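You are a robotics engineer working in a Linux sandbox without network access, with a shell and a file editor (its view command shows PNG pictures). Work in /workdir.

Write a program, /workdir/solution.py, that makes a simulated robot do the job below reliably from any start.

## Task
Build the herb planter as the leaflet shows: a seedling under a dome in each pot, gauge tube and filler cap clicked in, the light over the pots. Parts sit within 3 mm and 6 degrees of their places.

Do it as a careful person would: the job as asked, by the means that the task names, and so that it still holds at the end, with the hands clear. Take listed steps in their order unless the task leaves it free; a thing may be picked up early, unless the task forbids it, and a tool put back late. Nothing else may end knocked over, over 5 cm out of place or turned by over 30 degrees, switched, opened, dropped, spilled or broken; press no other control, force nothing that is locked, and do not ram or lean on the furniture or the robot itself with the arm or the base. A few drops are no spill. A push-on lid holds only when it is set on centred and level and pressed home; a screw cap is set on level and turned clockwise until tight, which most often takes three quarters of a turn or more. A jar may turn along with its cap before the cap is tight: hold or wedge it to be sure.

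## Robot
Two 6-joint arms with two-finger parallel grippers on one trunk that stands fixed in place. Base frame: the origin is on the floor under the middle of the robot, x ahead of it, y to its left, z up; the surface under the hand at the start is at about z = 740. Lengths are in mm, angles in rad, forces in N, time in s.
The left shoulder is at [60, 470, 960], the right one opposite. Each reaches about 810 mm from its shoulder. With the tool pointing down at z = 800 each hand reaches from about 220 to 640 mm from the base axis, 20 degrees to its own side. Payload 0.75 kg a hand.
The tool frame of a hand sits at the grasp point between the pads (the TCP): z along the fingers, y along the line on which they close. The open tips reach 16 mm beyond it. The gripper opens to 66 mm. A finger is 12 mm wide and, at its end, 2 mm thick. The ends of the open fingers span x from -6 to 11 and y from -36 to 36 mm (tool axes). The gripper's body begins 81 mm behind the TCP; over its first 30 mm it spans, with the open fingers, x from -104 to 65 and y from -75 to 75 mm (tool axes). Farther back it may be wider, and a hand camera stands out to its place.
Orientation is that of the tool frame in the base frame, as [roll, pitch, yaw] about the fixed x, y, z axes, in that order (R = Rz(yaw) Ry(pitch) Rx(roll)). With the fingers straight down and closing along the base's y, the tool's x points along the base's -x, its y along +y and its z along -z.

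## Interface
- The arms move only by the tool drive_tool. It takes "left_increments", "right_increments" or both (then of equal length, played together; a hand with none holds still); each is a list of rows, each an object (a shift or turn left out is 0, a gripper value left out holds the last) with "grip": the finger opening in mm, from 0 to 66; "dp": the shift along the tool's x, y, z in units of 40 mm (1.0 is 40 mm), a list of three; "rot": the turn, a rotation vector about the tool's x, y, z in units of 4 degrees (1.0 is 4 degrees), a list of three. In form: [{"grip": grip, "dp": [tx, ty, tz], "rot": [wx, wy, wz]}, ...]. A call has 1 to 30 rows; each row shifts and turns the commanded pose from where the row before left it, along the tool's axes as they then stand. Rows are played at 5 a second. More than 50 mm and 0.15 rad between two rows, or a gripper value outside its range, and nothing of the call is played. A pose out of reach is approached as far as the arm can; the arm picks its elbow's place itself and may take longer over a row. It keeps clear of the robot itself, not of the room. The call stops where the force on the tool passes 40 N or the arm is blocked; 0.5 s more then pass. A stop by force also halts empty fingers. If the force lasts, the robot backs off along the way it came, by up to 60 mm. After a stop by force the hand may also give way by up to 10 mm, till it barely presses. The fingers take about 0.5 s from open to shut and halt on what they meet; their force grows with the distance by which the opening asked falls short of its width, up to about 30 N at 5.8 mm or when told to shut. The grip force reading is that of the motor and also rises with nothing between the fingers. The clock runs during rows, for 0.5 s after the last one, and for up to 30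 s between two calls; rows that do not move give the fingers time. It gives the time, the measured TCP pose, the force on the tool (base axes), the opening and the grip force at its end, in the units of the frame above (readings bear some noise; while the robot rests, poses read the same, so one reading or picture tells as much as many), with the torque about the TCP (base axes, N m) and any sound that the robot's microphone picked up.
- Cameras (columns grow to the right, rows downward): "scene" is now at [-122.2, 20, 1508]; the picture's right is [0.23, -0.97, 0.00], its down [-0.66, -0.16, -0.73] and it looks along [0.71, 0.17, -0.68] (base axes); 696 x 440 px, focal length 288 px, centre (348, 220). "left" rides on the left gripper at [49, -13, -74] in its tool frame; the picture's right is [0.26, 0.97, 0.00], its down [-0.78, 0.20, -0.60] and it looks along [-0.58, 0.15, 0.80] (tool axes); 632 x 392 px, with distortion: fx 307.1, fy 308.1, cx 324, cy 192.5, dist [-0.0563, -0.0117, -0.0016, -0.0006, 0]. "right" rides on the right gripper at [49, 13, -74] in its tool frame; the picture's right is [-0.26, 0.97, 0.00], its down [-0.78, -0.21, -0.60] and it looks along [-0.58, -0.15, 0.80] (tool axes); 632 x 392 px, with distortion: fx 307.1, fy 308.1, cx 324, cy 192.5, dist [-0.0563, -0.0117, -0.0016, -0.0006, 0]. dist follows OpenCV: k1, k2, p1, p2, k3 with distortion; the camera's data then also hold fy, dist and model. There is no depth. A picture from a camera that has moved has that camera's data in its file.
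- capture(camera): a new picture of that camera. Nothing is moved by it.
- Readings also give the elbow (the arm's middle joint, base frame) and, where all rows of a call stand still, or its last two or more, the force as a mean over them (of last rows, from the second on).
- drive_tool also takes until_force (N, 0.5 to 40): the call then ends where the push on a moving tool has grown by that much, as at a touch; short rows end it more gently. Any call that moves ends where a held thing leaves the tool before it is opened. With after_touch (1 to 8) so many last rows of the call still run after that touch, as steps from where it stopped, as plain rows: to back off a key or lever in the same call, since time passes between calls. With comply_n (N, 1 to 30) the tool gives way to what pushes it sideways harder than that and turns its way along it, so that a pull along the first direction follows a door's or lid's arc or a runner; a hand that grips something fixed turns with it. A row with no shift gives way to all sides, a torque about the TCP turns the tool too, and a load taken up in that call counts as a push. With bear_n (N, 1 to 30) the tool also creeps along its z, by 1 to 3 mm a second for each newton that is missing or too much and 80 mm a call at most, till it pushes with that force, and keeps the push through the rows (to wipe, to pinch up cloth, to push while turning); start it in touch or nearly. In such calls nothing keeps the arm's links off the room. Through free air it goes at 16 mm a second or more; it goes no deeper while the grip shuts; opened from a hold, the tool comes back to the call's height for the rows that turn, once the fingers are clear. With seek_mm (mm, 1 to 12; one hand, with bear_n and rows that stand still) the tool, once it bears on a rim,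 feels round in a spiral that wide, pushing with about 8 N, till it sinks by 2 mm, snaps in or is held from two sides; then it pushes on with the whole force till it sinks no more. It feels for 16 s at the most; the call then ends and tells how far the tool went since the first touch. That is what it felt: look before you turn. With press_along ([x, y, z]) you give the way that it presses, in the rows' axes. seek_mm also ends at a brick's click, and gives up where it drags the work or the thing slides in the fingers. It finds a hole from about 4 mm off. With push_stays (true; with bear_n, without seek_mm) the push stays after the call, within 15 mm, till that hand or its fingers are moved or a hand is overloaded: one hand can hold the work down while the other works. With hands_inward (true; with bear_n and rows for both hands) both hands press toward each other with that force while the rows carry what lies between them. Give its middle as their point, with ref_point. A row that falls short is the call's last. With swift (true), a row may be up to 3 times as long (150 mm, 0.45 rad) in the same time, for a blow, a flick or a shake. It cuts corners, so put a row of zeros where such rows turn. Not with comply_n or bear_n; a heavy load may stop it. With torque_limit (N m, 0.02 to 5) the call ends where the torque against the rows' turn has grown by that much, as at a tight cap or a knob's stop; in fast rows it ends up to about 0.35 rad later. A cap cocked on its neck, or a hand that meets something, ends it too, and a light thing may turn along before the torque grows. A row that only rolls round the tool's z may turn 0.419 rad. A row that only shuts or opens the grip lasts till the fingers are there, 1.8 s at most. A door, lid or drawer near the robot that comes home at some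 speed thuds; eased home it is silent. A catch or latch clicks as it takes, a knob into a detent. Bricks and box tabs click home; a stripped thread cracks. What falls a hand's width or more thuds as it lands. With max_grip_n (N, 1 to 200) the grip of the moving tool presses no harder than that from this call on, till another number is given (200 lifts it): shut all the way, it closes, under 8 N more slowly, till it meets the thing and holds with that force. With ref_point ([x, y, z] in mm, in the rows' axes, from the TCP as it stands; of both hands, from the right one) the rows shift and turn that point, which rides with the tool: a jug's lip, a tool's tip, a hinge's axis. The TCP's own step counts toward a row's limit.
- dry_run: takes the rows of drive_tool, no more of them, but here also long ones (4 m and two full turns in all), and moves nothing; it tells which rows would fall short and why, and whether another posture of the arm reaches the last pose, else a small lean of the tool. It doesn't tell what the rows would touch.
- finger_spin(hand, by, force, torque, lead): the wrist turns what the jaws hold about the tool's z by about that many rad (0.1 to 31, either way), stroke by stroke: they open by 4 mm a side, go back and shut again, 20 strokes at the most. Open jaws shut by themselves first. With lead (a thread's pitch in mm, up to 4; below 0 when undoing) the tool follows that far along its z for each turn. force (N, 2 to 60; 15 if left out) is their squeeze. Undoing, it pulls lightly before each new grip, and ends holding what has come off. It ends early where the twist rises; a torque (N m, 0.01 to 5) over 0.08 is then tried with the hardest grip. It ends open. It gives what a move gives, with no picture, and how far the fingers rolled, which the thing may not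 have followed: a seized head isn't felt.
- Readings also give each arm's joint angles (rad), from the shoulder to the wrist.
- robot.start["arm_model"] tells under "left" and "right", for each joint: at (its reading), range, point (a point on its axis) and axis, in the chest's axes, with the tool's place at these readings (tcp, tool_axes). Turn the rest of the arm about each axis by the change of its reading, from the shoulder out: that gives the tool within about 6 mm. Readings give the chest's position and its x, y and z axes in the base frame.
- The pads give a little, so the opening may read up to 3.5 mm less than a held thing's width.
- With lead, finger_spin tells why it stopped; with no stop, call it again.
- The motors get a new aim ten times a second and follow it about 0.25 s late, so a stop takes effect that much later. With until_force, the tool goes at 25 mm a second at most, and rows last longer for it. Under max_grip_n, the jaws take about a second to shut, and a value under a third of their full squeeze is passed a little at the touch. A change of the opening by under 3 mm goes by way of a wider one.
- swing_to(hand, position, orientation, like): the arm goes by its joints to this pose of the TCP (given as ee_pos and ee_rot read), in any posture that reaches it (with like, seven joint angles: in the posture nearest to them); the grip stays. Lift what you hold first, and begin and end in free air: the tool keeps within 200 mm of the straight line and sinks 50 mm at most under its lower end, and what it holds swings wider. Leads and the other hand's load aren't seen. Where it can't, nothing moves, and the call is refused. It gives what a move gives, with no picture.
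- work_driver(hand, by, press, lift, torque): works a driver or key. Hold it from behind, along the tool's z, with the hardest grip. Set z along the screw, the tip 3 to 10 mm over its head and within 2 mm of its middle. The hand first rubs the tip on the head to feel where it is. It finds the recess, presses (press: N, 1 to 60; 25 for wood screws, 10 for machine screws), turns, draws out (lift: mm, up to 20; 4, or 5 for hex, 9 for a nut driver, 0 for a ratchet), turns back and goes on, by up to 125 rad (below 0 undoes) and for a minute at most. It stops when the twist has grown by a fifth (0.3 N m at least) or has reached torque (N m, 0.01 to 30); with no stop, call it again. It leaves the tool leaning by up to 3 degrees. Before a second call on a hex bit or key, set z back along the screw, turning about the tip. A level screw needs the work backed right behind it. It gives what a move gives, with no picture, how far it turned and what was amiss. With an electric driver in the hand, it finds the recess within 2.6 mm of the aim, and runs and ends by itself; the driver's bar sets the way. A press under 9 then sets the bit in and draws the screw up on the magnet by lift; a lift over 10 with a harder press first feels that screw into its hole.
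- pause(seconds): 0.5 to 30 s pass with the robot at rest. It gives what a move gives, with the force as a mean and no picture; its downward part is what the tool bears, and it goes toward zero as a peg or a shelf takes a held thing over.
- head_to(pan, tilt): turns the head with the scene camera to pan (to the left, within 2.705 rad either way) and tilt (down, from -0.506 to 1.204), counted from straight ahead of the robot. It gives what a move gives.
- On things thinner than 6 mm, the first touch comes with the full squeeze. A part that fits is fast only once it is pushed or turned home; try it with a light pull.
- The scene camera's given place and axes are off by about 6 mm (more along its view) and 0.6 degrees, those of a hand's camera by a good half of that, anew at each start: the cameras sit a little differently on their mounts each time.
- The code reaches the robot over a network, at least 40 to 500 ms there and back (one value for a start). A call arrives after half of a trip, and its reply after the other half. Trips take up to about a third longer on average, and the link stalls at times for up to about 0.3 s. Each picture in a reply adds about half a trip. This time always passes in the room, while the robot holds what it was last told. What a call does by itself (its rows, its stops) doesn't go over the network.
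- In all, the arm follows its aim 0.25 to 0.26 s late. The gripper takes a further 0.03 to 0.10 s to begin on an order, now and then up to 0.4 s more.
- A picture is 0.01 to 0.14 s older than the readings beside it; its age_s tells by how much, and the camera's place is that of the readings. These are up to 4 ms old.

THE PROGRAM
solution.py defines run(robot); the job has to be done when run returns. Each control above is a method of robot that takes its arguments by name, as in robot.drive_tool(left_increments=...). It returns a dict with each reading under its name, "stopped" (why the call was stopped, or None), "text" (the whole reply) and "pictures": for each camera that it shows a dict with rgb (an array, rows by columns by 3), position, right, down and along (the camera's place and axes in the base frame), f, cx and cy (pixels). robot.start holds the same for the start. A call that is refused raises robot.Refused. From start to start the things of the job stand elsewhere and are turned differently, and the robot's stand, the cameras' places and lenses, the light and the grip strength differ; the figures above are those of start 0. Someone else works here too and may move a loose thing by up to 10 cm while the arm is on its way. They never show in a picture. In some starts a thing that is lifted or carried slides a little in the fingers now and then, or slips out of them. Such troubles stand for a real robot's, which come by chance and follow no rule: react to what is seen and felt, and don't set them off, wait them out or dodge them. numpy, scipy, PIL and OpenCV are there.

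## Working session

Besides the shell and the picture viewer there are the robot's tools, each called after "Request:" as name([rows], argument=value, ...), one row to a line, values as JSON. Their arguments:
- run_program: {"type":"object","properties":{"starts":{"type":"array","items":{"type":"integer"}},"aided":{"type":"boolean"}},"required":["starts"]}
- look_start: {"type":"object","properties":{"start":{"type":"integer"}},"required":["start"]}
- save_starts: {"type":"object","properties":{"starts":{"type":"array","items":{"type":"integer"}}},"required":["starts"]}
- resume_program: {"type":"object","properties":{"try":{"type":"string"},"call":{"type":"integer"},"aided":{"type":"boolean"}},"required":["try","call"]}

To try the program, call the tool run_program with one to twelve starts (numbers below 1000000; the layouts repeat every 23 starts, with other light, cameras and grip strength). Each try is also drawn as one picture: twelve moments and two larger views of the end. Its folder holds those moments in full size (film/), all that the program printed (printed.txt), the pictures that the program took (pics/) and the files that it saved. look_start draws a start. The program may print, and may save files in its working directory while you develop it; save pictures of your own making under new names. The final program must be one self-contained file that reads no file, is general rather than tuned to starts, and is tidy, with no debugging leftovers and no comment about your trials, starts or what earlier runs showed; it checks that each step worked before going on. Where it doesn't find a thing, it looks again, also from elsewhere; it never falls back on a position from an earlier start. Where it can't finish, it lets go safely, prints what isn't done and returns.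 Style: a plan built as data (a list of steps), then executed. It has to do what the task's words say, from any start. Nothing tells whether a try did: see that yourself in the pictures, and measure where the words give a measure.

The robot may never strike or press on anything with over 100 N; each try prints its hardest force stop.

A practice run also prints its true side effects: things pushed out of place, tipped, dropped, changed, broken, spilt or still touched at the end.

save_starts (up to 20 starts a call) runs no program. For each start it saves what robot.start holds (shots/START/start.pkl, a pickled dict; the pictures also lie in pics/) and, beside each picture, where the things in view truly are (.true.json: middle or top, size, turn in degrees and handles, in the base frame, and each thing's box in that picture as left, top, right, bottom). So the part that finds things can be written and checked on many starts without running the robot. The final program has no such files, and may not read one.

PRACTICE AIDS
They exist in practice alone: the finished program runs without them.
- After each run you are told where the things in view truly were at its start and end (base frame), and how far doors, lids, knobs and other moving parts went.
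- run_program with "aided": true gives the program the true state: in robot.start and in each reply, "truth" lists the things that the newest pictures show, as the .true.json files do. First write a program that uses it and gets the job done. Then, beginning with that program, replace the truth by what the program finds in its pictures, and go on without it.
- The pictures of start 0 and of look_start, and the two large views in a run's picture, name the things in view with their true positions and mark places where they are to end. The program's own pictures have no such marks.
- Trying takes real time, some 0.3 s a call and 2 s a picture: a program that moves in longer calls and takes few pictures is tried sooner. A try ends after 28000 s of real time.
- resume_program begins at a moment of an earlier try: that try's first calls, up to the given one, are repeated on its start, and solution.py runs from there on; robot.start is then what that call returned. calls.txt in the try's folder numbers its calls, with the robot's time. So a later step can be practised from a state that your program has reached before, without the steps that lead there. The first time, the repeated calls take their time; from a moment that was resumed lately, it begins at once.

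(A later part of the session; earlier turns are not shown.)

```bash
cd /workdir; ls; ls dev dev/src; wc -l dev/src/*
```

```text
dev
pics
runs
shots
solution.py
start0
dev:
__pycache__
build.py
deckfit.py
design.py
dims.py
dv.py
kin0.py
mosaic.py
plot.py
show.py
sol.py
src
t1.py
t10.py
t11.py
t12.py
t13.py
t14.py
t15.py
t16.py
t17.py
t18.py
t19.py
t2.py
t20.py
t21.py
t22.py
t23.py
t24.py
t3.py
t4.py
t5.py
t6.py
t7.py
t8.py
t9.py
vis.py
xlib.py

dev/src:
00_head.py
10_geometry.py
20_shapes.py
25_parts.py
30_kinematics.py
40_vision.py
50_search.py
60_world.py
   22 dev/src/00_head.py
   80 dev/src/10_geometry.py
  147 dev/src/20_shapes.py
   53 dev/src/25_parts.py
   82 dev/src/30_kinematics.py
  328 dev/src/40_vision.py
  169 dev/src/50_search.py
  135 dev/src/60_world.py
 1016 total
```

```bash
cd /workdir/dev; cat src/00_head.py src/10_geometry.py src/20_shapes.py src/25_parts.py src/30_kinematics.py
```

```text
"""Builds the herb planter of the leaflet with two arms.

The robot surveys the table, calibrates its arms on what it sees, and then works through PLAN.
Every part is a small solid model that is fitted to the edges in the hand cameras' pictures: before
it is gripped, while it is held, and after it is set down. Lengths are in mm and angles in rad.
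"""
import copy
import functools
import itertools
import math
from collections import namedtuple

import cv2
import numpy as np
from scipy import ndimage
from scipy.spatial.transform import Rotation

cv2.setNumThreads(1)

DEG = math.pi / 180
TABLE = 740.0
UP = np.array([0.0, 0.0, 1.0])
# ---------------------------------------------------------------- geometry

def turn(vector):
    return cv2.Rodrigues(np.asarray(vector, float))[0]


def turn_of(rotation):
    return Rotation.from_matrix(rotation[:3, :3]).as_rotvec()


def frame(position=(0, 0, 0), rotation=None):
    pose = np.eye(4)
    pose[:3, 3] = position
    if rotation is not None:
        pose[:3, :3] = rotation
    return pose


def turned(x=0.0, y=0.0, z=0.0):
    return frame(rotation=turn((x, y, z)))


def upright(x, y, z, yaw=0.0):
    return frame((x, y, z), turn((0, 0, yaw)))


def raised(pose, height):
    return frame((0, 0, height)) @ pose


def invert(pose):
    return frame(-pose[:3, 3] @ pose[:3, :3], pose[:3, :3].T)


def carry(pose, points):
    return np.asarray(points) @ pose[:3, :3].T + pose[:3, 3]


def motion(step):
    """The pose for a small step: a rotation vector and a shift."""
    return frame(step[3:6], turn(step[:3]))


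def motions(steps):
    poses = np.tile(np.eye(4), (len(steps), 1, 1))
    poses[:, :3, :3] = Rotation.from_rotvec(steps[:, :3]).as_matrix()
    poses[:, :3, 3] = steps[:, 3:6]
    return poses


def step_of(pose):
    return np.r_[turn_of(pose), pose[:3, 3]]


def adjoint(pose):
    """Takes a small step from the pose's axes to the base axes."""
    rotation, result = pose[:3, :3], np.zeros((6, 6))
    result[:3, :3] = result[3:, 3:] = rotation
    result[3:, :3] = np.cross(pose[:3, 3], rotation.T).T
    return result


def yaw_of(pose):
    return math.atan2(pose[1, 0], pose[0, 0])


def tilt_of(pose):
    return math.acos(np.clip(pose[2, 2], -1, 1))


def wrapped(angle, period=2 * math.pi):
    return (angle + period / 2) % period - period / 2


def length(vector):
    return float(np.linalg.norm(vector))


def lattice(*axes):
    return np.stack(np.meshgrid(*axes, indexing="ij"), -1).reshape(-1, len(axes)).astype(float)
# ---------------------------------------------------------------- solid models

class Prism(namedtuple("Prism", "z0 z1 r0 r1 x y hx hy hole")):
    """An upright rectangle of half sides hx, hy, grown by a radius that runs from r0 to r1."""

    def distance(self, points):
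        z = points[..., 2]
        qx, qy = np.abs(points[..., 0] - self.x) - self.hx, np.abs(points[..., 1] - self.y) - self.hy
        side = np.hypot(np.maximum(qx, 0), np.maximum(qy, 0)) + np.minimum(np.maximum(qx, qy), 0)
        side -= self.r0 + (self.r1 - self.r0) * np.clip((z - self.z0) / (self.z1 - self.z0), 0, 1)
        if self.hole:
            return np.maximum(side, self.z0 - z)
        end = np.maximum(self.z0 - z, z - self.z1)
        return np.hypot(np.maximum(side, 0), np.maximum(end, 0)) + np.minimum(np.maximum(side, end), 0)

    def ring(self, z, radius):
        """Points round the outline at one height, with the stretch of edge that each stands for."""
        spacing = float(np.clip((max(self.hx, self.hy) + radius) / 8, 2.0, 7.0))
        points, spans = [], []
        for k, (sx, sy) in enumerate(((1, 1), (-1, 1), (-1, -1), (1, -1))):
            corner = np.array([self.x + sx * self.hx, self.y + sy * self.hy])
            count = round(radius * math.pi / 2 / spacing)
            for angle in (k + (np.arange(count) + 0.5) / max(count, 1)) * math.pi / 2:
                out = np.array([math.cos(angle), math.sin(angle)])
                points.append(corner + radius * out)
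                spans.append(np.array([-out[1], out[0]]) * radius * math.pi / 2 / count)
            out = np.array([math.cos((k + 1) * math.pi / 2), math.sin((k + 1) * math.pi / 2)])
            side = np.array([-out[1], out[0]]) * 2 * (self.hy if k % 2 else self.hx)
            count = round(length(side) / spacing)
            for share in (np.arange(count) + 0.5) / max(count, 1):
                points.append(corner + radius * out + share * side)
                spans.append(side / count)
        return np.c_[points, np.full(len(points), z)], np.c_[spans, np.zeros(len(spans))]

    def sides(self, eye):
        """Points on the upright edges, or on the contour lines, as seen from the eye."""
        height = self.z1 - self.z0
        count = max(1, round(height / 4))
        shares = (np.arange(count)[:, None] + 0.5) / count
        signs = ((1, 1), (-1, 1), (-1, -1), (1, -1)) if self.hx or self.hy else ((0, 0),)
        for sx, sy in signs:
            corner = np.array([self.x + sx * self.hx, self.y + sy * self.hy])
            outs = [np.zeros(2)]
            if self.r1:
                way = eye[:2] - corner
                ratio = (self.r0 + (self.r1 - self.r0) * (eye[2] - self.z0) / height) / max(length(way), 1e-6)
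                angles = [math.atan2(way[1], way[0]) + s * math.acos(ratio) for s in (1, -1) if abs(ratio) < 1]
                outs = [np.array([math.cos(a), math.sin(a)]) for a in angles]
            for out in outs:
                if out[0] * sx >= 0 and out[1] * sy >= 0:
                    line = np.r_[(self.r1 - self.r0) * out, height]
                    yield np.r_[corner + self.r0 * out, self.z0] + shares * line, np.tile(line / count, (count, 1))


def disc(z0, z1, r0, r1=None, at=(0, 0), hole=False):
    return Prism(z0, z1, r0, r0 if r1 is None else r1, *at, 0, 0, hole)


def block(z0, z1, hx, hy, corner=0, at=(0, 0), hole=False):
    return Prism(z0, z1, corner, corner, *at, hx - corner, hy - corner, hole)


class Shape:
    """A part, standing on z = 0: prisms added or cut out in turn, and marks of known colour.

    sharp is the share of its edges that pictures show, grain the step of a search for it, and period
    the turn in degrees after which it looks the same. Hidden prisms are obstacles without clear edges.
    """

    def __init__(self, name, prisms, marks, sharp=0.87, grain=3.0, period=360, clear=False, hidden=(), lines=()):
        self.name, self.drawn, self.prisms = name, list(prisms), list(prisms) + list(hidden)
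        self.sharp, self.grain, self.period, self.clear = sharp, grain, period * DEG, clear
        self.marks = [(colour, np.array(points, float)) for colour, points in marks]
        solids = [p for p in self.prisms if not p.hole]
        reach = np.array([[p.hx + max(p.r0, p.r1), p.hy + max(p.r0, p.r1)] for p in solids])
        middles = np.array([[p.x, p.y] for p in solids])
        self.low = np.r_[(middles - reach).min(0), min(p.z0 for p in solids)]
        self.high = np.r_[(middles + reach).max(0), max(p.z1 for p in solids)]
        self.middle = (self.low + self.high) / 2
        self.radius = length(self.high - self.middle)
        self.round = not any(p.hx or p.hy or p.x or p.y for p in self.drawn)
        rings = [p.ring(z, r) for p in self.drawn for z, r in ((p.z0, p.r0), (p.z1, p.r1))]
        rings += [disc(0, 1, r).ring(z, r) for z, r in lines]
        points, spans = (np.vstack(part) for part in zip(*rings))
        keep = np.zeros(len(points), bool)
        keep[np.unique(points.round(1), axis=0, return_index=True)[1]] = True
        keep &= np.abs(self.distance(points)) < 0.3
        self.ring_points, self.ring_spans = points[keep], spans[keep]

    def distance(self, points):
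        result = np.full(points.shape[:-1], np.inf)
        for prism in self.prisms:
            own = prism.distance(points)
            result = np.maximum(result, -own) if prism.hole else np.minimum(result, own)
        return result

    def blocks(self, points, eye, depth=0.3):
        """Which of the points the shape hides from the eye, all in its own frame."""
        ways = eye - points
        spans = np.linalg.norm(ways, axis=1)
        ways = ways / spans[:, None] + 1e-9
        a, b = (self.low - points) / ways, (self.high - points) / ways
        gone, end = np.maximum(np.minimum(a, b).max(1), 0), np.minimum(np.maximum(a, b).min(1), spans)
        hidden, live, least = np.zeros(len(points), bool), np.flatnonzero(gone < end), 0.7
        while len(live):
            gap = self.distance(points[live] + gone[live, None] * ways[live])
            hidden[live[gap < -depth]] = True
            gone[live] += np.maximum(gap, least)
            live, least = live[(gap >= -depth) & (gone[live] < end[live])], least * 1.15
        return hidden

    def edges(self, eye):
        """Points on the edges that the shape shows to the eye, and the stretch of edge at each."""
        parts = [(self.ring_points, self.ring_spans)] + [side for p in self.drawn for side in p.sides(eye)]
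        points, spans = (np.vstack(part) for part in zip(*parts))
        if self.clear:
            return points, spans
        shown = ~self.blocks(points, eye) & (self.distance(points) < 0.3)
        return points[shown], spans[shown]

    def skin(self):
        """Points spread over the surface, for collision checks."""
        rings = []
        for p in (p for p in self.prisms if not p.hole):
            for share in np.linspace(0, 1, 2 + int((p.z1 - p.z0) / 18)):
                rings.append(p.ring(p.z0 + share * (p.z1 - p.z0), p.r0 + share * (p.r1 - p.r0))[0][::3])
        return np.vstack(rings)

    def stances(self):
        """The attitudes in which the shape can rest on a table, standing first."""
        angles = np.arange(0, 361) * 0.5 * DEG
        ways = np.array([np.sin(angles), 0 * angles, -np.cos(angles)])
        depths = (self.skin @ ways).max(0)
        heights = depths - self.skin.mean(0) @ ways
        resting = np.flatnonzero(heights == ndimage.minimum_filter1d(heights, 25, mode="mirror"))
        return [frame((-self.middle[2] * ways[0, i], 0, depths[i])) @ turned(y=angles[i]) for i in resting]


def circle(z, radius, count=6, at=(0, 0)):
    angles = np.arange(count) * 2 * math.pi / count
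    return np.c_[at[0] + radius * np.cos(angles), at[1] + radius * np.sin(angles), np.full(count, z)]


def border(z, hx, hy):
    return block(0, 1, hx, hy).ring(z, 0)[0][::5]
# ---------------------------------------------------------------- the parts

HOLES = [(x, -22.0) for x in (-108.0, -36.0, 36.0, 108.0)]
GAUGE, FILLER, SOCKET = (112.0, 38.0), (-112.0, 38.0), (0.0, 40.0)
PLATE = 14.0

TROUGH = Shape(
    "trough",
    [block(0, 60, 149.9, 63.9, 8), block(4.3, 60, 147.1, 61.1, 5.2, hole=True),
     disc(4.3, 42.5, 12.3, at=GAUGE), disc(4.3, 42.5, 9.4, at=GAUGE, hole=True)],
    [("green", np.r_[border(8, 140, 54), border(54, 145, 59)])], sharp=0.8, grain=18)
DECK = Shape(
    "deck",
    [block(9.5, PLATE, 150, 64, 9), *(disc(9.5, PLATE, 21.25, at=at, hole=True) for at in HOLES),
     disc(PLATE, 20.1, 12.8, at=GAUGE), disc(9.5, 20.1, 9.4, at=GAUGE, hole=True),
     disc(PLATE, 20.1, 16.3, at=FILLER), disc(9.5, 20.1, 12.85, at=FILLER, hole=True),
     block(PLATE, 38.5, 12.7, 12.7, at=SOCKET), block(PLATE, 38.5, 8.35, 8.35, at=SOCKET, hole=True)],
    [("white", np.r_[lattice(np.linspace(-140, 140, 9), (-54, 10), [PLATE]), lattice((-70, -40, 40, 70), (36, 54), [PLATE])]),
     ("not white", np.vstack([circle(PLATE - 2, 9, 3, at) for at in HOLES]))], grain=13)
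POT = Shape(
    "pot",
    [disc(0, 42.7, 15.2, 20.9), disc(42.7, 53, 24.7), disc(2, 46, 13.5, 18.8, hole=True), disc(46, 53, 21.85, hole=True)],
    [("dark", np.r_[circle(8, 12), circle(30, 15), circle(48, 20)])], sharp=0.68, grain=4)
SEEDLING = Shape(
    "seedling", [disc(0, 56.3, 13.4, 16.2)],
    [("dark", np.r_[circle(6, 9), circle(25, 11)]), ("green", circle(67, 4))], grain=4, hidden=[disc(64, 71, 9)])
DOME = Shape(
    "dome", [disc(0, 30.1, 20.8, 21.4), disc(30.1, 42.7, 21.4, 9.65)], [("pale", circle(20, 12))], clear=True)
TUBE = Shape(
    "gauge tube", [disc(0, 7.6, 8.9), disc(7.6, 10.1, 11.95), disc(10.1, 59.2, 8.5)],
    [("pale", np.r_[circle(9, 8, 4), circle(57, 3, 3)])], sharp=0.72,
    lines=[(z + side, 8.55) for z in (28.6, 40.6, 52.6) for side in (-0.5, 0.5)])
CAP = Shape("filler cap", [disc(0, 8, 12.2), disc(8, 18.3, 17.2)], [("orange", np.r_[circle(15, 13), circle(15, 4, 3)])])
FLOAT = Shape(
    "float", [disc(0, 23.3, 8.65), disc(23.3, 88.3, 2.75)],
    [("red", lattice([0], [0], np.linspace(44, 84, 6))), ("pale", circle(10, 4, 4))])
POST = Shape("post", [block(0, 130, 8, 8)], [("pale", lattice([0], [0], np.linspace(10, 125, 8)))], grain=4, period=90)
LAMP = Shape(
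    "lamp",
    [block(0, 26.5, 12.8, 12.8), block(3, 13.1, 8.9, 17.3, at=(0, -30)), block(0, 13, 109.8, 14.75, at=(0, -62))],
    [("white", np.r_[lattice(np.linspace(-100, 100, 9), [-62], [13]), lattice([0], (-40, -26), [13]), circle(26, 6, 4)]),
     ("not white", lattice((-90, -50, 50, 90), (-90, -32), [0]))], grain=10)
TRAY = Shape(
    "tray", [block(0, 11.8, 161.8, 128.5, 12.4), block(4, 11.8, 159.8, 126.5, 10.4, hole=True)],
    [("not blue", border(8, 148, 115)), ("blue", border(0, 176, 143))], sharp=0.62, grain=18, period=180)
LEAFLET = Shape(
    "leaflet", [block(0, 301, 0.4, 210.8)],
    [("not blue", lattice([0], np.linspace(-195, 195, 7), (15, 60))), ("not dark", lattice([0], np.linspace(0, -195, 6), [280])),
     ("blue", np.r_[lattice([0], (-230, 230), (15, 50, 90)), lattice([-20], np.linspace(-195, 195, 6), [-14])])],
    grain=14, period=70, hidden=[block(0, 296, 25, 205, at=(25, 0))])
LEAFLET.stances = [raised(turned(y=30 * DEG), 4.7)]
DECK.stances = TROUGH.stances = LAMP.stances = TRAY.stances = [np.eye(4)]
STOCK = {TROUGH: 1, LEAFLET: 1, DECK: 1, LAMP: 1, TRAY: 2, POT: 4, SEEDLING: 4, CAP: 1, FLOAT: 1, POST: 1, DOME: 4, TUBE: 1}
# ---------------------------------------------------------------- kinematics

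SHOULDER = {"left": np.array([60.0, 470.0, 960.0]), "right": np.array([60.0, -470.0, 960.0])}
SENSE = {"left": -1, "right": 1}
UPPER_ARM, FOREARM, HAND = np.array([60.0, 0.0, 300.0]), 300.0, 199.8
DOWN = frame(rotation=np.diag([-1.0, 1.0, -1.0]))


def tool_pose(position, heading, tilt=0.0):
    """The fingers point down, leaning by tilt toward the heading; the camera rides at the rear."""
    return upright(*position, heading) @ turned(y=-tilt) @ DOWN


def forward(side, joints):
    """The tool's pose, and each joint's axis as a unit step in the base frame."""
    links = (SHOULDER[side], 0 * UP, UPPER_ARM, FOREARM * UP, 0 * UP, 0 * UP)
    roll, pitch = SENSE[side] * UP, np.array([0.0, 1.0, 0.0])
    pose, axes = np.eye(4), []
    for link, axis, angle in zip(links, (roll, pitch, pitch, roll, pitch, roll), joints):
        pose = pose @ frame(link, turn(axis * angle))
        way = pose[:3, :3] @ axis
        axes.append(np.r_[way, np.cross(pose[:3, 3], way)])
    return pose @ frame(HAND * UP), np.array(axes).T


def inverse(side, poses):
    """Joint angles (elbow up, wrist bent down) for one pose or an array of them."""
    wrist = poses[..., :3, 3] - HAND * poses[..., :3, 2] - SHOULDER[side]
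    span, upper = np.linalg.norm(wrist, axis=-1), length(UPPER_ARM)
    waist = np.arctan2(wrist[..., 1], wrist[..., 0])
    lean = np.arctan2(np.hypot(wrist[..., 0], wrist[..., 1]), wrist[..., 2])
    first = lean - np.arccos(np.clip((upper**2 + span**2 - FOREARM**2) / (2 * upper * span), -1, 1))
    second = lean + np.arccos(np.clip((FOREARM**2 + span**2 - upper**2) / (2 * FOREARM * span), -1, 1))
    shoulder = first - math.atan2(UPPER_ARM[0], UPPER_ARM[2])
    cw, sw, cs, ss = np.cos(waist), np.sin(waist), np.cos(second), np.sin(second)
    forearm = np.stack([np.stack(row, -1) for row in ((cw * cs, sw * cs, -ss), (-sw, cw, 0 * cw), (cw * ss, sw * ss, cs))], -2)
    rest, sense = forearm @ poses[..., :3, :3], SENSE[side]
    return np.stack([sense * waist, shoulder, second - shoulder, sense * np.arctan2(rest[..., 1, 2], rest[..., 0, 2]),
                     np.arccos(np.clip(rest[..., 2, 2], -1, 1)), sense * np.arctan2(rest[..., 2, 1], -rest[..., 2, 0])], -1)


class Calibration:
    """How an arm truly differs from its readings: joint offsets, sag, and how it and its camera are mounted."""

    SPREAD = np.r_[np.array([1.2, 0.5, 0.5, 2.5, 2.5, 2.5, 0.3, 0.4, 0.2]) * DEG,
                   [0.35 * DEG] * 3, 5.0, 3.0, 2.0, [0.15 * DEG] * 3, [0.3] * 3]

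    def __init__(self, side, given_mount):
        self.side, self.values, self.stand = side, np.zeros(len(self.SPREAD)), frame(SHOULDER[side])
        self.given_mount = self.seen_mount = given_mount

    @property
    def mount(self):
        return self.seen_mount @ motion(self.values[15:])

    def basis(self, reading):
        """The joint angles at a read pose, and how the offsets and the sag add to each."""
        joints = inverse(self.side, reading)
        elbow = joints[1] + math.atan2(UPPER_ARM[0], UPPER_ARM[2])
        out = reading[:2, 2] @ (math.cos(joints[0]), SENSE[self.side] * math.sin(joints[0]))
        fore = math.sin(joints[1] + joints[2])
        basis = np.eye(6, 9)
        basis[1, 6] = math.sin(elbow) + 0.7 * fore + 0.2 * out - 1.3
        basis[2, 7] = fore + 0.3 * out - 0.9
        basis[4, 8] = out
        return joints, basis

    def true_pose(self, reading):
        joints, basis = self.basis(reading)
        bent = forward(self.side, joints + basis @ self.values[:9])[0] @ invert(forward(self.side, joints)[0])
        return self.stand @ motion(self.values[9:15]) @ invert(self.stand) @ bent @ reading

    def reading_for(self, pose):
        reading = pose
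        for _ in range(4):
            reading = pose @ invert(self.true_pose(reading)) @ reading
        return reading

    def slopes(self, reading, camera):
        """How the camera's pose moves with each of the values."""
        joints, basis = self.basis(reading)
        return np.c_[forward(self.side, joints + basis @ self.values[:9])[1] @ basis, adjoint(self.stand), adjoint(camera)]
```

```bash
cd /workdir/dev; cat src/40_vision.py
```

```text
# ---------------------------------------------------------------- pictures

# One finger's hull: x, distance from the gripping plane, z in the tool's axes; and its three plain edges.
FINGER = np.array([(-0.32, -0.73, 12.74), (9.92, -0.58, 13.0), (9.15, 1.25, 13.0), (-22.9, 5.4, -51), (23.0, 28.6, -53.5),
                   (26, 6, -51), (-23, 28, -53), (21, 30, -76), (-21, 30, -76), (21, 7, -76), (-21, 7, -76)])
FINGER_EDGES = ((0, 3, 0.05, 0.7, 16), (0, 1, 0.2, 0.8, 5), (2, 4, 0.05, 0.6, 16))


def finger_corners(gap):
    return [(FINGER + (0, gap / 2, 0)) * (1, sign, 1) for sign in (1, -1)]


class Fingers:
    """The open fingers as a shape in the tool's axes."""

    clear, marks, middle, radius = False, (), np.zeros(3), 60.0

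    def __init__(self, gap):
        lines = [(corners[a], corners[b] - corners[a], np.linspace(*shares)[:, None])
                 for corners in finger_corners(gap) for a, b, *shares in FINGER_EDGES]
        self.points = np.vstack([start + shares * way for start, way, shares in lines])
        self.spans = np.vstack([(shares[1] - shares[0] + 0 * shares) * way for _, way, shares in lines])

    def edges(self, eye):
        return self.points, self.spans


class Thing:
    def __init__(self, shape, pose):
        self.shape, self.pose = shape, pose

    @property
    def middle(self):
        return carry(self.pose, self.shape.middle)

    def distance(self, points):
        return self.shape.distance(carry(invert(self.pose), points))

    def hides(self, points, eye):
        back = invert(self.pose)
        return self.shape.blocks(carry(back, points), carry(back, eye), 0.6)


def ramp(values, low, high):
    return np.clip((values - low) / (high - low), 0, 1)


def balanced(rgb):
    """A picture's log colours, freed of exposure and colour cast by the blue of the table."""
    logs = np.log(cv2.GaussianBlur(rgb.astype(np.float32), (0, 0), 0.8) + 8)
    where = lattice([1], np.linspace(-0.6, 0.6, rgb.shape[0]), np.linspace(-1, 1, rgb.shape[1])).astype(np.float32)
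    some, colours = where[::13], logs.reshape(-1, 3)[::13]
    cast = np.array([[0.2] * 3, [0.0] * 3, [0.0] * 3])
    for _ in range(4):
        red, green, blue = (colours - some @ cast).T
        table = (blue - red > 0.28) & (np.abs(green - (red + blue) / 2) < 0.12) & (green > 4.0)
        if table.sum() > 400:
            spots, excess = some[table], colours[table] - (4.35, 4.61, 4.83)
            light = excess.mean(1, keepdims=True)
            cast = np.linalg.solve(spots.T @ spots + np.diag([0, 50, 50]), spots.T @ (excess - light))
            cast[0] += np.median(light)
    return logs - (where @ cast.astype(np.float32)).reshape(logs.shape)


def colours_of(rgb):
    """How well each pixel matches each named colour, from 0 to 255."""
    red, green, blue = balanced(rgb).transpose(2, 0, 1)
    light, tint, cool = (red + green + blue) / 3, green - (red + blue) / 2, blue - red
    plain = ramp(np.abs(cool), 0.4, 0.25) * ramp(tint, 0.16, 0.1)
    matches = {
        "green": ramp(tint, 0.14, 0.24) * ramp(green - red, 0, 0.06) * ramp(light, 2.8, 3.2),
        "blue": ramp(cool, 0.2, 0.35) * ramp(light, 3.0, 3.4) * ramp(tint, 0.2, 0.12),
        "white": plain * ramp(light, 4.9, 5.2),
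        "pale": plain * ramp(light, 4.0, 4.4),
        "dark": ramp(light, 3.9, 3.4) * ramp(tint, 0.25, 0.15),
        "orange": ramp(-cool, 0.45, 0.7) * ramp(tint, 0.04, 0.12) * ramp(light, 4.1, 4.5),
        "red": ramp(red - green, 0.3, 0.55) * ramp(red, 3.9, 4.3),
    }
    return {name: (255 * match).astype(np.uint8) for name, match in matches.items()}


class View:
    """One picture, with the camera's pose as the calibration corrects it."""

    def __init__(self, picture, calibration=None, gap=66.0):
        left, _, right = np.linalg.svd(np.array([picture["right"], picture["down"], picture["along"]], float).T)
        self.given = frame(picture["position"], left @ right)
        self.focal = np.array([picture["f"], picture.get("fy", picture["f"])])
        self.centre = np.array([picture["cx"], picture["cy"]])
        self.lens = np.array(picture.get("dist", np.zeros(5)), float)
        self.rgb = np.asarray(picture["rgb"], np.uint8)
        self.calibration, self.gap = calibration, gap
        self.reading = calibration and self.given @ invert(calibration.given_mount)
        self.slack = np.zeros(6)
        self.spread = np.repeat((0.07 * DEG, 0.4) if calibration else (0.8 * DEG, 8.0), 3)
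        self.layers = {}
        self.update()

    def update(self):
        if self.calibration:
            self.tool = self.calibration.true_pose(self.reading)
            self.pose = self.tool @ self.calibration.mount @ motion(self.slack)
        else:
            self.pose = self.given @ motion(self.slack)
        self.eye = self.pose[:3, 3]

    def pixels(self, local):
        """Where points given in the camera's axes show; far outside if they are not in front."""
        depth = np.maximum(local[..., 2], 1e-3)
        x, y = local[..., 0] / depth, local[..., 1] / depth
        k1, k2, p1, p2, _ = self.lens.tolist()
        x, y = np.clip(x, -50, 50), np.clip(y, -50, 50)
        r2 = np.minimum(x * x + y * y, 2.2)
        gain = 1 + r2 * (k1 + r2 * k2) + 2 * (p1 * y + p2 * x) * (r2 < 2.2)
        return np.stack([(x * gain + p2 * r2) * float(self.focal[0]) + float(self.centre[0]),
                         (y * gain + p1 * r2) * float(self.focal[1]) + float(self.centre[1])], -1)

    def project(self, points):
        return self.pixels((points - self.eye) @ self.pose[:3, :3])

    def layer(self, name):
        """The open area, the smoothed picture, a colour's match or, for a blur, the edges' directions."""
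        if name not in self.layers:
            if name == "open":
                self.layers[name] = self.open_area()
            elif name == "smooth":
                self.layers[name] = cv2.GaussianBlur(self.rgb.astype(np.uint16) * 64, (0, 0), 0.6)
            elif isinstance(name, str):
                self.layers.update(colours_of(self.rgb))
            else:
                self.layers[name] = self.edge_field(name)
        return self.layers[name]

    def edge_field(self, blur):
        smooth = cv2.GaussianBlur(self.rgb.astype(np.float32), (0, 0), 0.8)
        gx, gy = (cv2.Sobel(smooth, cv2.CV_32F, *order, scale=0.125) for order in ((1, 0), (0, 1)))
        xx, yy, xy = (gx * gx).sum(2), (gy * gy).sum(2), (gx * gy).sum(2)
        field = np.dstack([xx - yy, 2 * xy]) / (xx + yy + 16)[..., None] * self.layer("open")[..., None]
        return np.rint(127 * cv2.GaussianBlur(field, (0, 0), blur)).astype(np.int8)

    def open_area(self):
        """1 where the picture shows the room, 0 on the fingers and at the border."""
        area = np.zeros(self.rgb.shape[:2], np.uint8)
        area[3:-3, 3:-3] = 1
        if self.calibration:
            to_camera = invert(self.calibration.mount)
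            for corners in finger_corners(self.gap):
                between = np.linspace(0, 1, 9)[:, None, None, None]
                local = carry(to_camera, (corners[:, None] * between + corners * (1 - between)).reshape(-1, 3))
                hull = cv2.convexHull(np.rint(self.pixels(local[local[:, 2] > 8])).astype(np.int32))
                cv2.fillConvexPoly(area, hull, 0)
                cv2.polylines(area, [hull], True, 0, 7)
        return area

    def unexplained(self, things):
        """The open area without what the known things cover."""
        area = self.layer("open").copy()
        for thing in things:
            local = carry(invert(self.pose) @ thing.pose, thing.shape.skin)
            if self.faces(thing) and (local[:, 2] > 20).any():
                hull = cv2.convexHull(np.rint(self.pixels(local[local[:, 2] > 20])).astype(np.int32))
                cv2.fillConvexPoly(area, hull, 0)
                cv2.polylines(area, [hull], True, 0, 3)
        return area

    def look_up(self, name, pixels):
        layer = self.layer(name) if isinstance(name, (str, float)) else name
        columns = np.clip(pixels[..., 0] + 0.5, 0, layer.shape[1] - 1).astype(np.intp)
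        rows = np.clip(pixels[..., 1] + 0.5, 0, layer.shape[0] - 1).astype(np.intp)
        return layer[rows, columns]

    def shows(self, points, others=()):
        """Which points lie in the open part of the picture and behind none of the other things."""
        shown = self.look_up("open", self.project(points)) > 0
        for other in others:
            if other.shape.clear or not shown.any():
                continue
            ways, middle = points - self.eye, other.middle - self.eye
            along = np.clip(ways @ middle / (ways * ways).sum(1), 0, 1)
            near = np.flatnonzero(shown & (np.linalg.norm(along[:, None] * ways - middle, axis=1) < other.shape.radius))
            if len(near):
                shown[near] = ~other.hides(points[near], self.eye)
        return shown

    def weight(self, point):
        """How much this picture counts for what stands at a point."""
        return min(1.0, 400 / length(point - self.eye)) ** 2 if self.calibration else 0.3

    def faces(self, thing):
        """Whether any of the thing may be in the picture."""
        local = carry(invert(self.pose), thing.middle)
        return bool((np.abs(local[:2]) - local[2] * np.array([1.2, 0.75]) < 1.6 * thing.shape.radius).all())

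    def find_edges(self, pixels, normals, reach):
        """For each pixel, the way along its normal to the likeliest edge, and whether there is one."""
        ways = np.arange(-reach - 1.5, reach + 1.6, 0.5)
        spots = (pixels[:, None] + ways[:, None] * normals[:, None]).astype(np.float32)
        aside = (normals[:, None, ::-1] * (1, -1)).astype(np.float32)
        profile = sum(cv2.remap(self.layer("smooth"), spots + k * aside, None, cv2.INTER_LINEAR) for k in (-1, 0, 1)) / np.float32(192)
        slope = np.linalg.norm(profile[:, 4:] - profile[:, :-4] + 2 * (profile[:, 3:-1] - profile[:, 1:-3]), axis=2) / 4
        before, peak, after, ways = slope[:, :-2], slope[:, 1:-1], slope[:, 2:], ways[3:-3]
        merit = peak / (peak + 8) * np.exp(-(ways / reach) ** 2) * ((peak >= before) & (peak > after) & (peak > 2.5))
        pick = np.arange(len(pixels)), merit.argmax(1)
        bend = np.minimum(before[pick] - 2 * peak[pick] + after[pick], -1e-6)
        found = ways[pick[1]] + 0.25 * np.clip((before[pick] - after[pick]) / bend, -1, 1)
        return found, (merit[pick] > 0) * np.minimum(peak[pick] / 8, 1)

    def forget(self):
        self.layers.clear()


# ---------------------------------------------------------------- fitting models to pictures

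class Outline:
    """The edges of one thing that one view shows, and where the picture has them."""

    def __init__(self, view, thing, scene):
        self.view, self.thing = view, thing
        points, spans = thing.shape.edges(carry(invert(thing.pose), view.eye))
        shown = view.shows(carry(thing.pose, points), [other for other in scene if other is not thing])
        self.points, self.spans = points[shown], spans[shown]

    def near(self, point, reach):
        close = np.linalg.norm(self.points - point, axis=1) < reach
        self.points, self.spans = self.points[close], self.spans[close]
        return self

    def measure(self, reach):
        pixels = self.view.project(carry(self.thing.pose, self.points))
        along = (self.view.project(carry(self.thing.pose, self.points + 0.1 * self.spans)) - pixels) * 10
        stretch = np.linalg.norm(along, axis=1) + 1e-9
        self.normals = along[:, ::-1] * (1, -1) / stretch[:, None]
        way, self.strength = self.view.find_edges(pixels, self.normals, reach)
        self.found = pixels + way[:, None] * self.normals
        self.weights = np.minimum(stretch / 5, 1)
        return self

    def misses(self):
        return ((self.found - self.view.project(carry(self.thing.pose, self.points))) * self.normals).sum(1)

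    def slopes(self):
        """How far each edge moves in the picture with a small step of the thing, in the base frame."""
        points = carry(self.thing.pose, self.points)
        pixels = self.view.project(points[:, None] + np.r_[np.zeros((1, 3)), 0.1 * np.eye(3)])
        shifts = ((pixels[:, 1:] - pixels[:, :1]) * self.normals[:, None]).sum(2) * 10
        return np.c_[np.cross(points, shifts), shifts]

    def equations(self, scale):
        misses, slopes = self.misses(), self.slopes()
        weights = self.weights * self.strength / (1 + (misses / scale) ** 2) ** 2 / scale**2
        weights /= 1 + self.weights.sum() / 80
        return slopes.T @ (weights[:, None] * slopes), slopes.T @ (weights * misses)

    def support(self):
        """How much edge lies where the model has it, and how much there should be."""
        return np.array([self.weights @ ((self.strength > 0) & (np.abs(self.misses()) < 1.1)), self.weights.sum()])


class Fit:
    """A thing's pose as a step from a first guess, with its spread in the axes of an anchor."""

    def __init__(self, thing, spread, anchor=None):
        self.thing, self.guess, self.spread = thing, thing.pose, np.array(spread, float)
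        self.anchor = frame(thing.pose[:3, 3]) if anchor is None else anchor
        self.step, self.doubt, self.agreed, self.seen = np.zeros(6), self.spread, 0.0, 0.0

    def update(self):
        self.thing.pose = self.anchor @ motion(self.step) @ invert(self.anchor) @ self.guess

    def slopes(self):
        return adjoint(self.anchor @ frame(self.step[3:]))

    @property
    def support(self):
        return self.agreed / max(self.seen, 1e-6)

    @property
    def rating(self):
        """About 1 where the pictures show the thing as they should, and less where they show little of it."""
        return self.agreed / (self.seen + 3) / self.thing.shape.sharp


def spread_of(shift, height, tilt, yaw):
    return np.array([tilt * DEG, tilt * DEG, yaw * DEG, shift, shift, height])


def adjust(views, fits, scene, reaches=(5, 3, 2), calibrate=False):
    """Moves the things, and with calibrate the cameras too, till the models' edges lie on the pictures'."""
    unknowns = {id(fit): (fit.step, fit.spread) for fit in fits}
    for view in views if calibrate else ():
        unknowns[id(view)] = (view.slack, view.spread)
        if view.calibration:
            unknowns[id(view.calibration)] = (view.calibration.values, Calibration.SPREAD)
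    ends = np.cumsum([len(values) for values, _ in unknowns.values()])
    places = {key: np.arange(end - len(unknowns[key][0]), end) for key, end in zip(unknowns, ends)}
    firmness = np.concatenate([spread for _, spread in unknowns.values()]) ** -2.0
    for index, reach in enumerate(reaches):
        if index in (0, len(reaches) - 1):
            outlines = [(fit, Outline(view, fit.thing, scene)) for view in views for fit in fits if view.faces(fit.thing)]
            outlines = [(fit, outline) for fit, outline in outlines if len(outline.points) > 3]
        for _, outline in outlines:
            outline.measure(reach)
        for _ in range(3):
            matrix, pull = np.diag(firmness), -firmness * np.concatenate([values for values, _ in unknowns.values()])
            cameras = {view: camera_slopes(view) for view in views} if calibrate else {}
            for fit, outline in outlines:
                terms = [(id(fit), fit.slopes())] + cameras.get(outline.view, [])
                place, slopes = np.concatenate([places[key] for key, _ in terms]), np.hstack([s for _, s in terms])
                own_matrix, own_pull = outline.equations(0.4 * reach)
                matrix[np.ix_(place, place)] += slopes.T @ own_matrix @ slopes
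                pull[place] += slopes.T @ own_pull
            change = np.linalg.solve(matrix, pull)
            for key, (values, _) in unknowns.items():
                values += change[places[key]]
            for item in fits + list(cameras):
                item.update()
    doubts = np.sqrt(np.diag(np.linalg.inv(matrix)))
    for fit in fits:
        fit.doubt = doubts[places[id(fit)]]
        fit.agreed, fit.seen = sum((outline.support() for owner, outline in outlines if owner is fit), np.zeros(2))
    return outlines


def camera_slopes(view):
    terms = [(id(view), -adjoint(view.pose))]
    if view.calibration:
        terms.append((id(view.calibration), -view.calibration.slopes(view.reading, view.pose)))
    return terms
```

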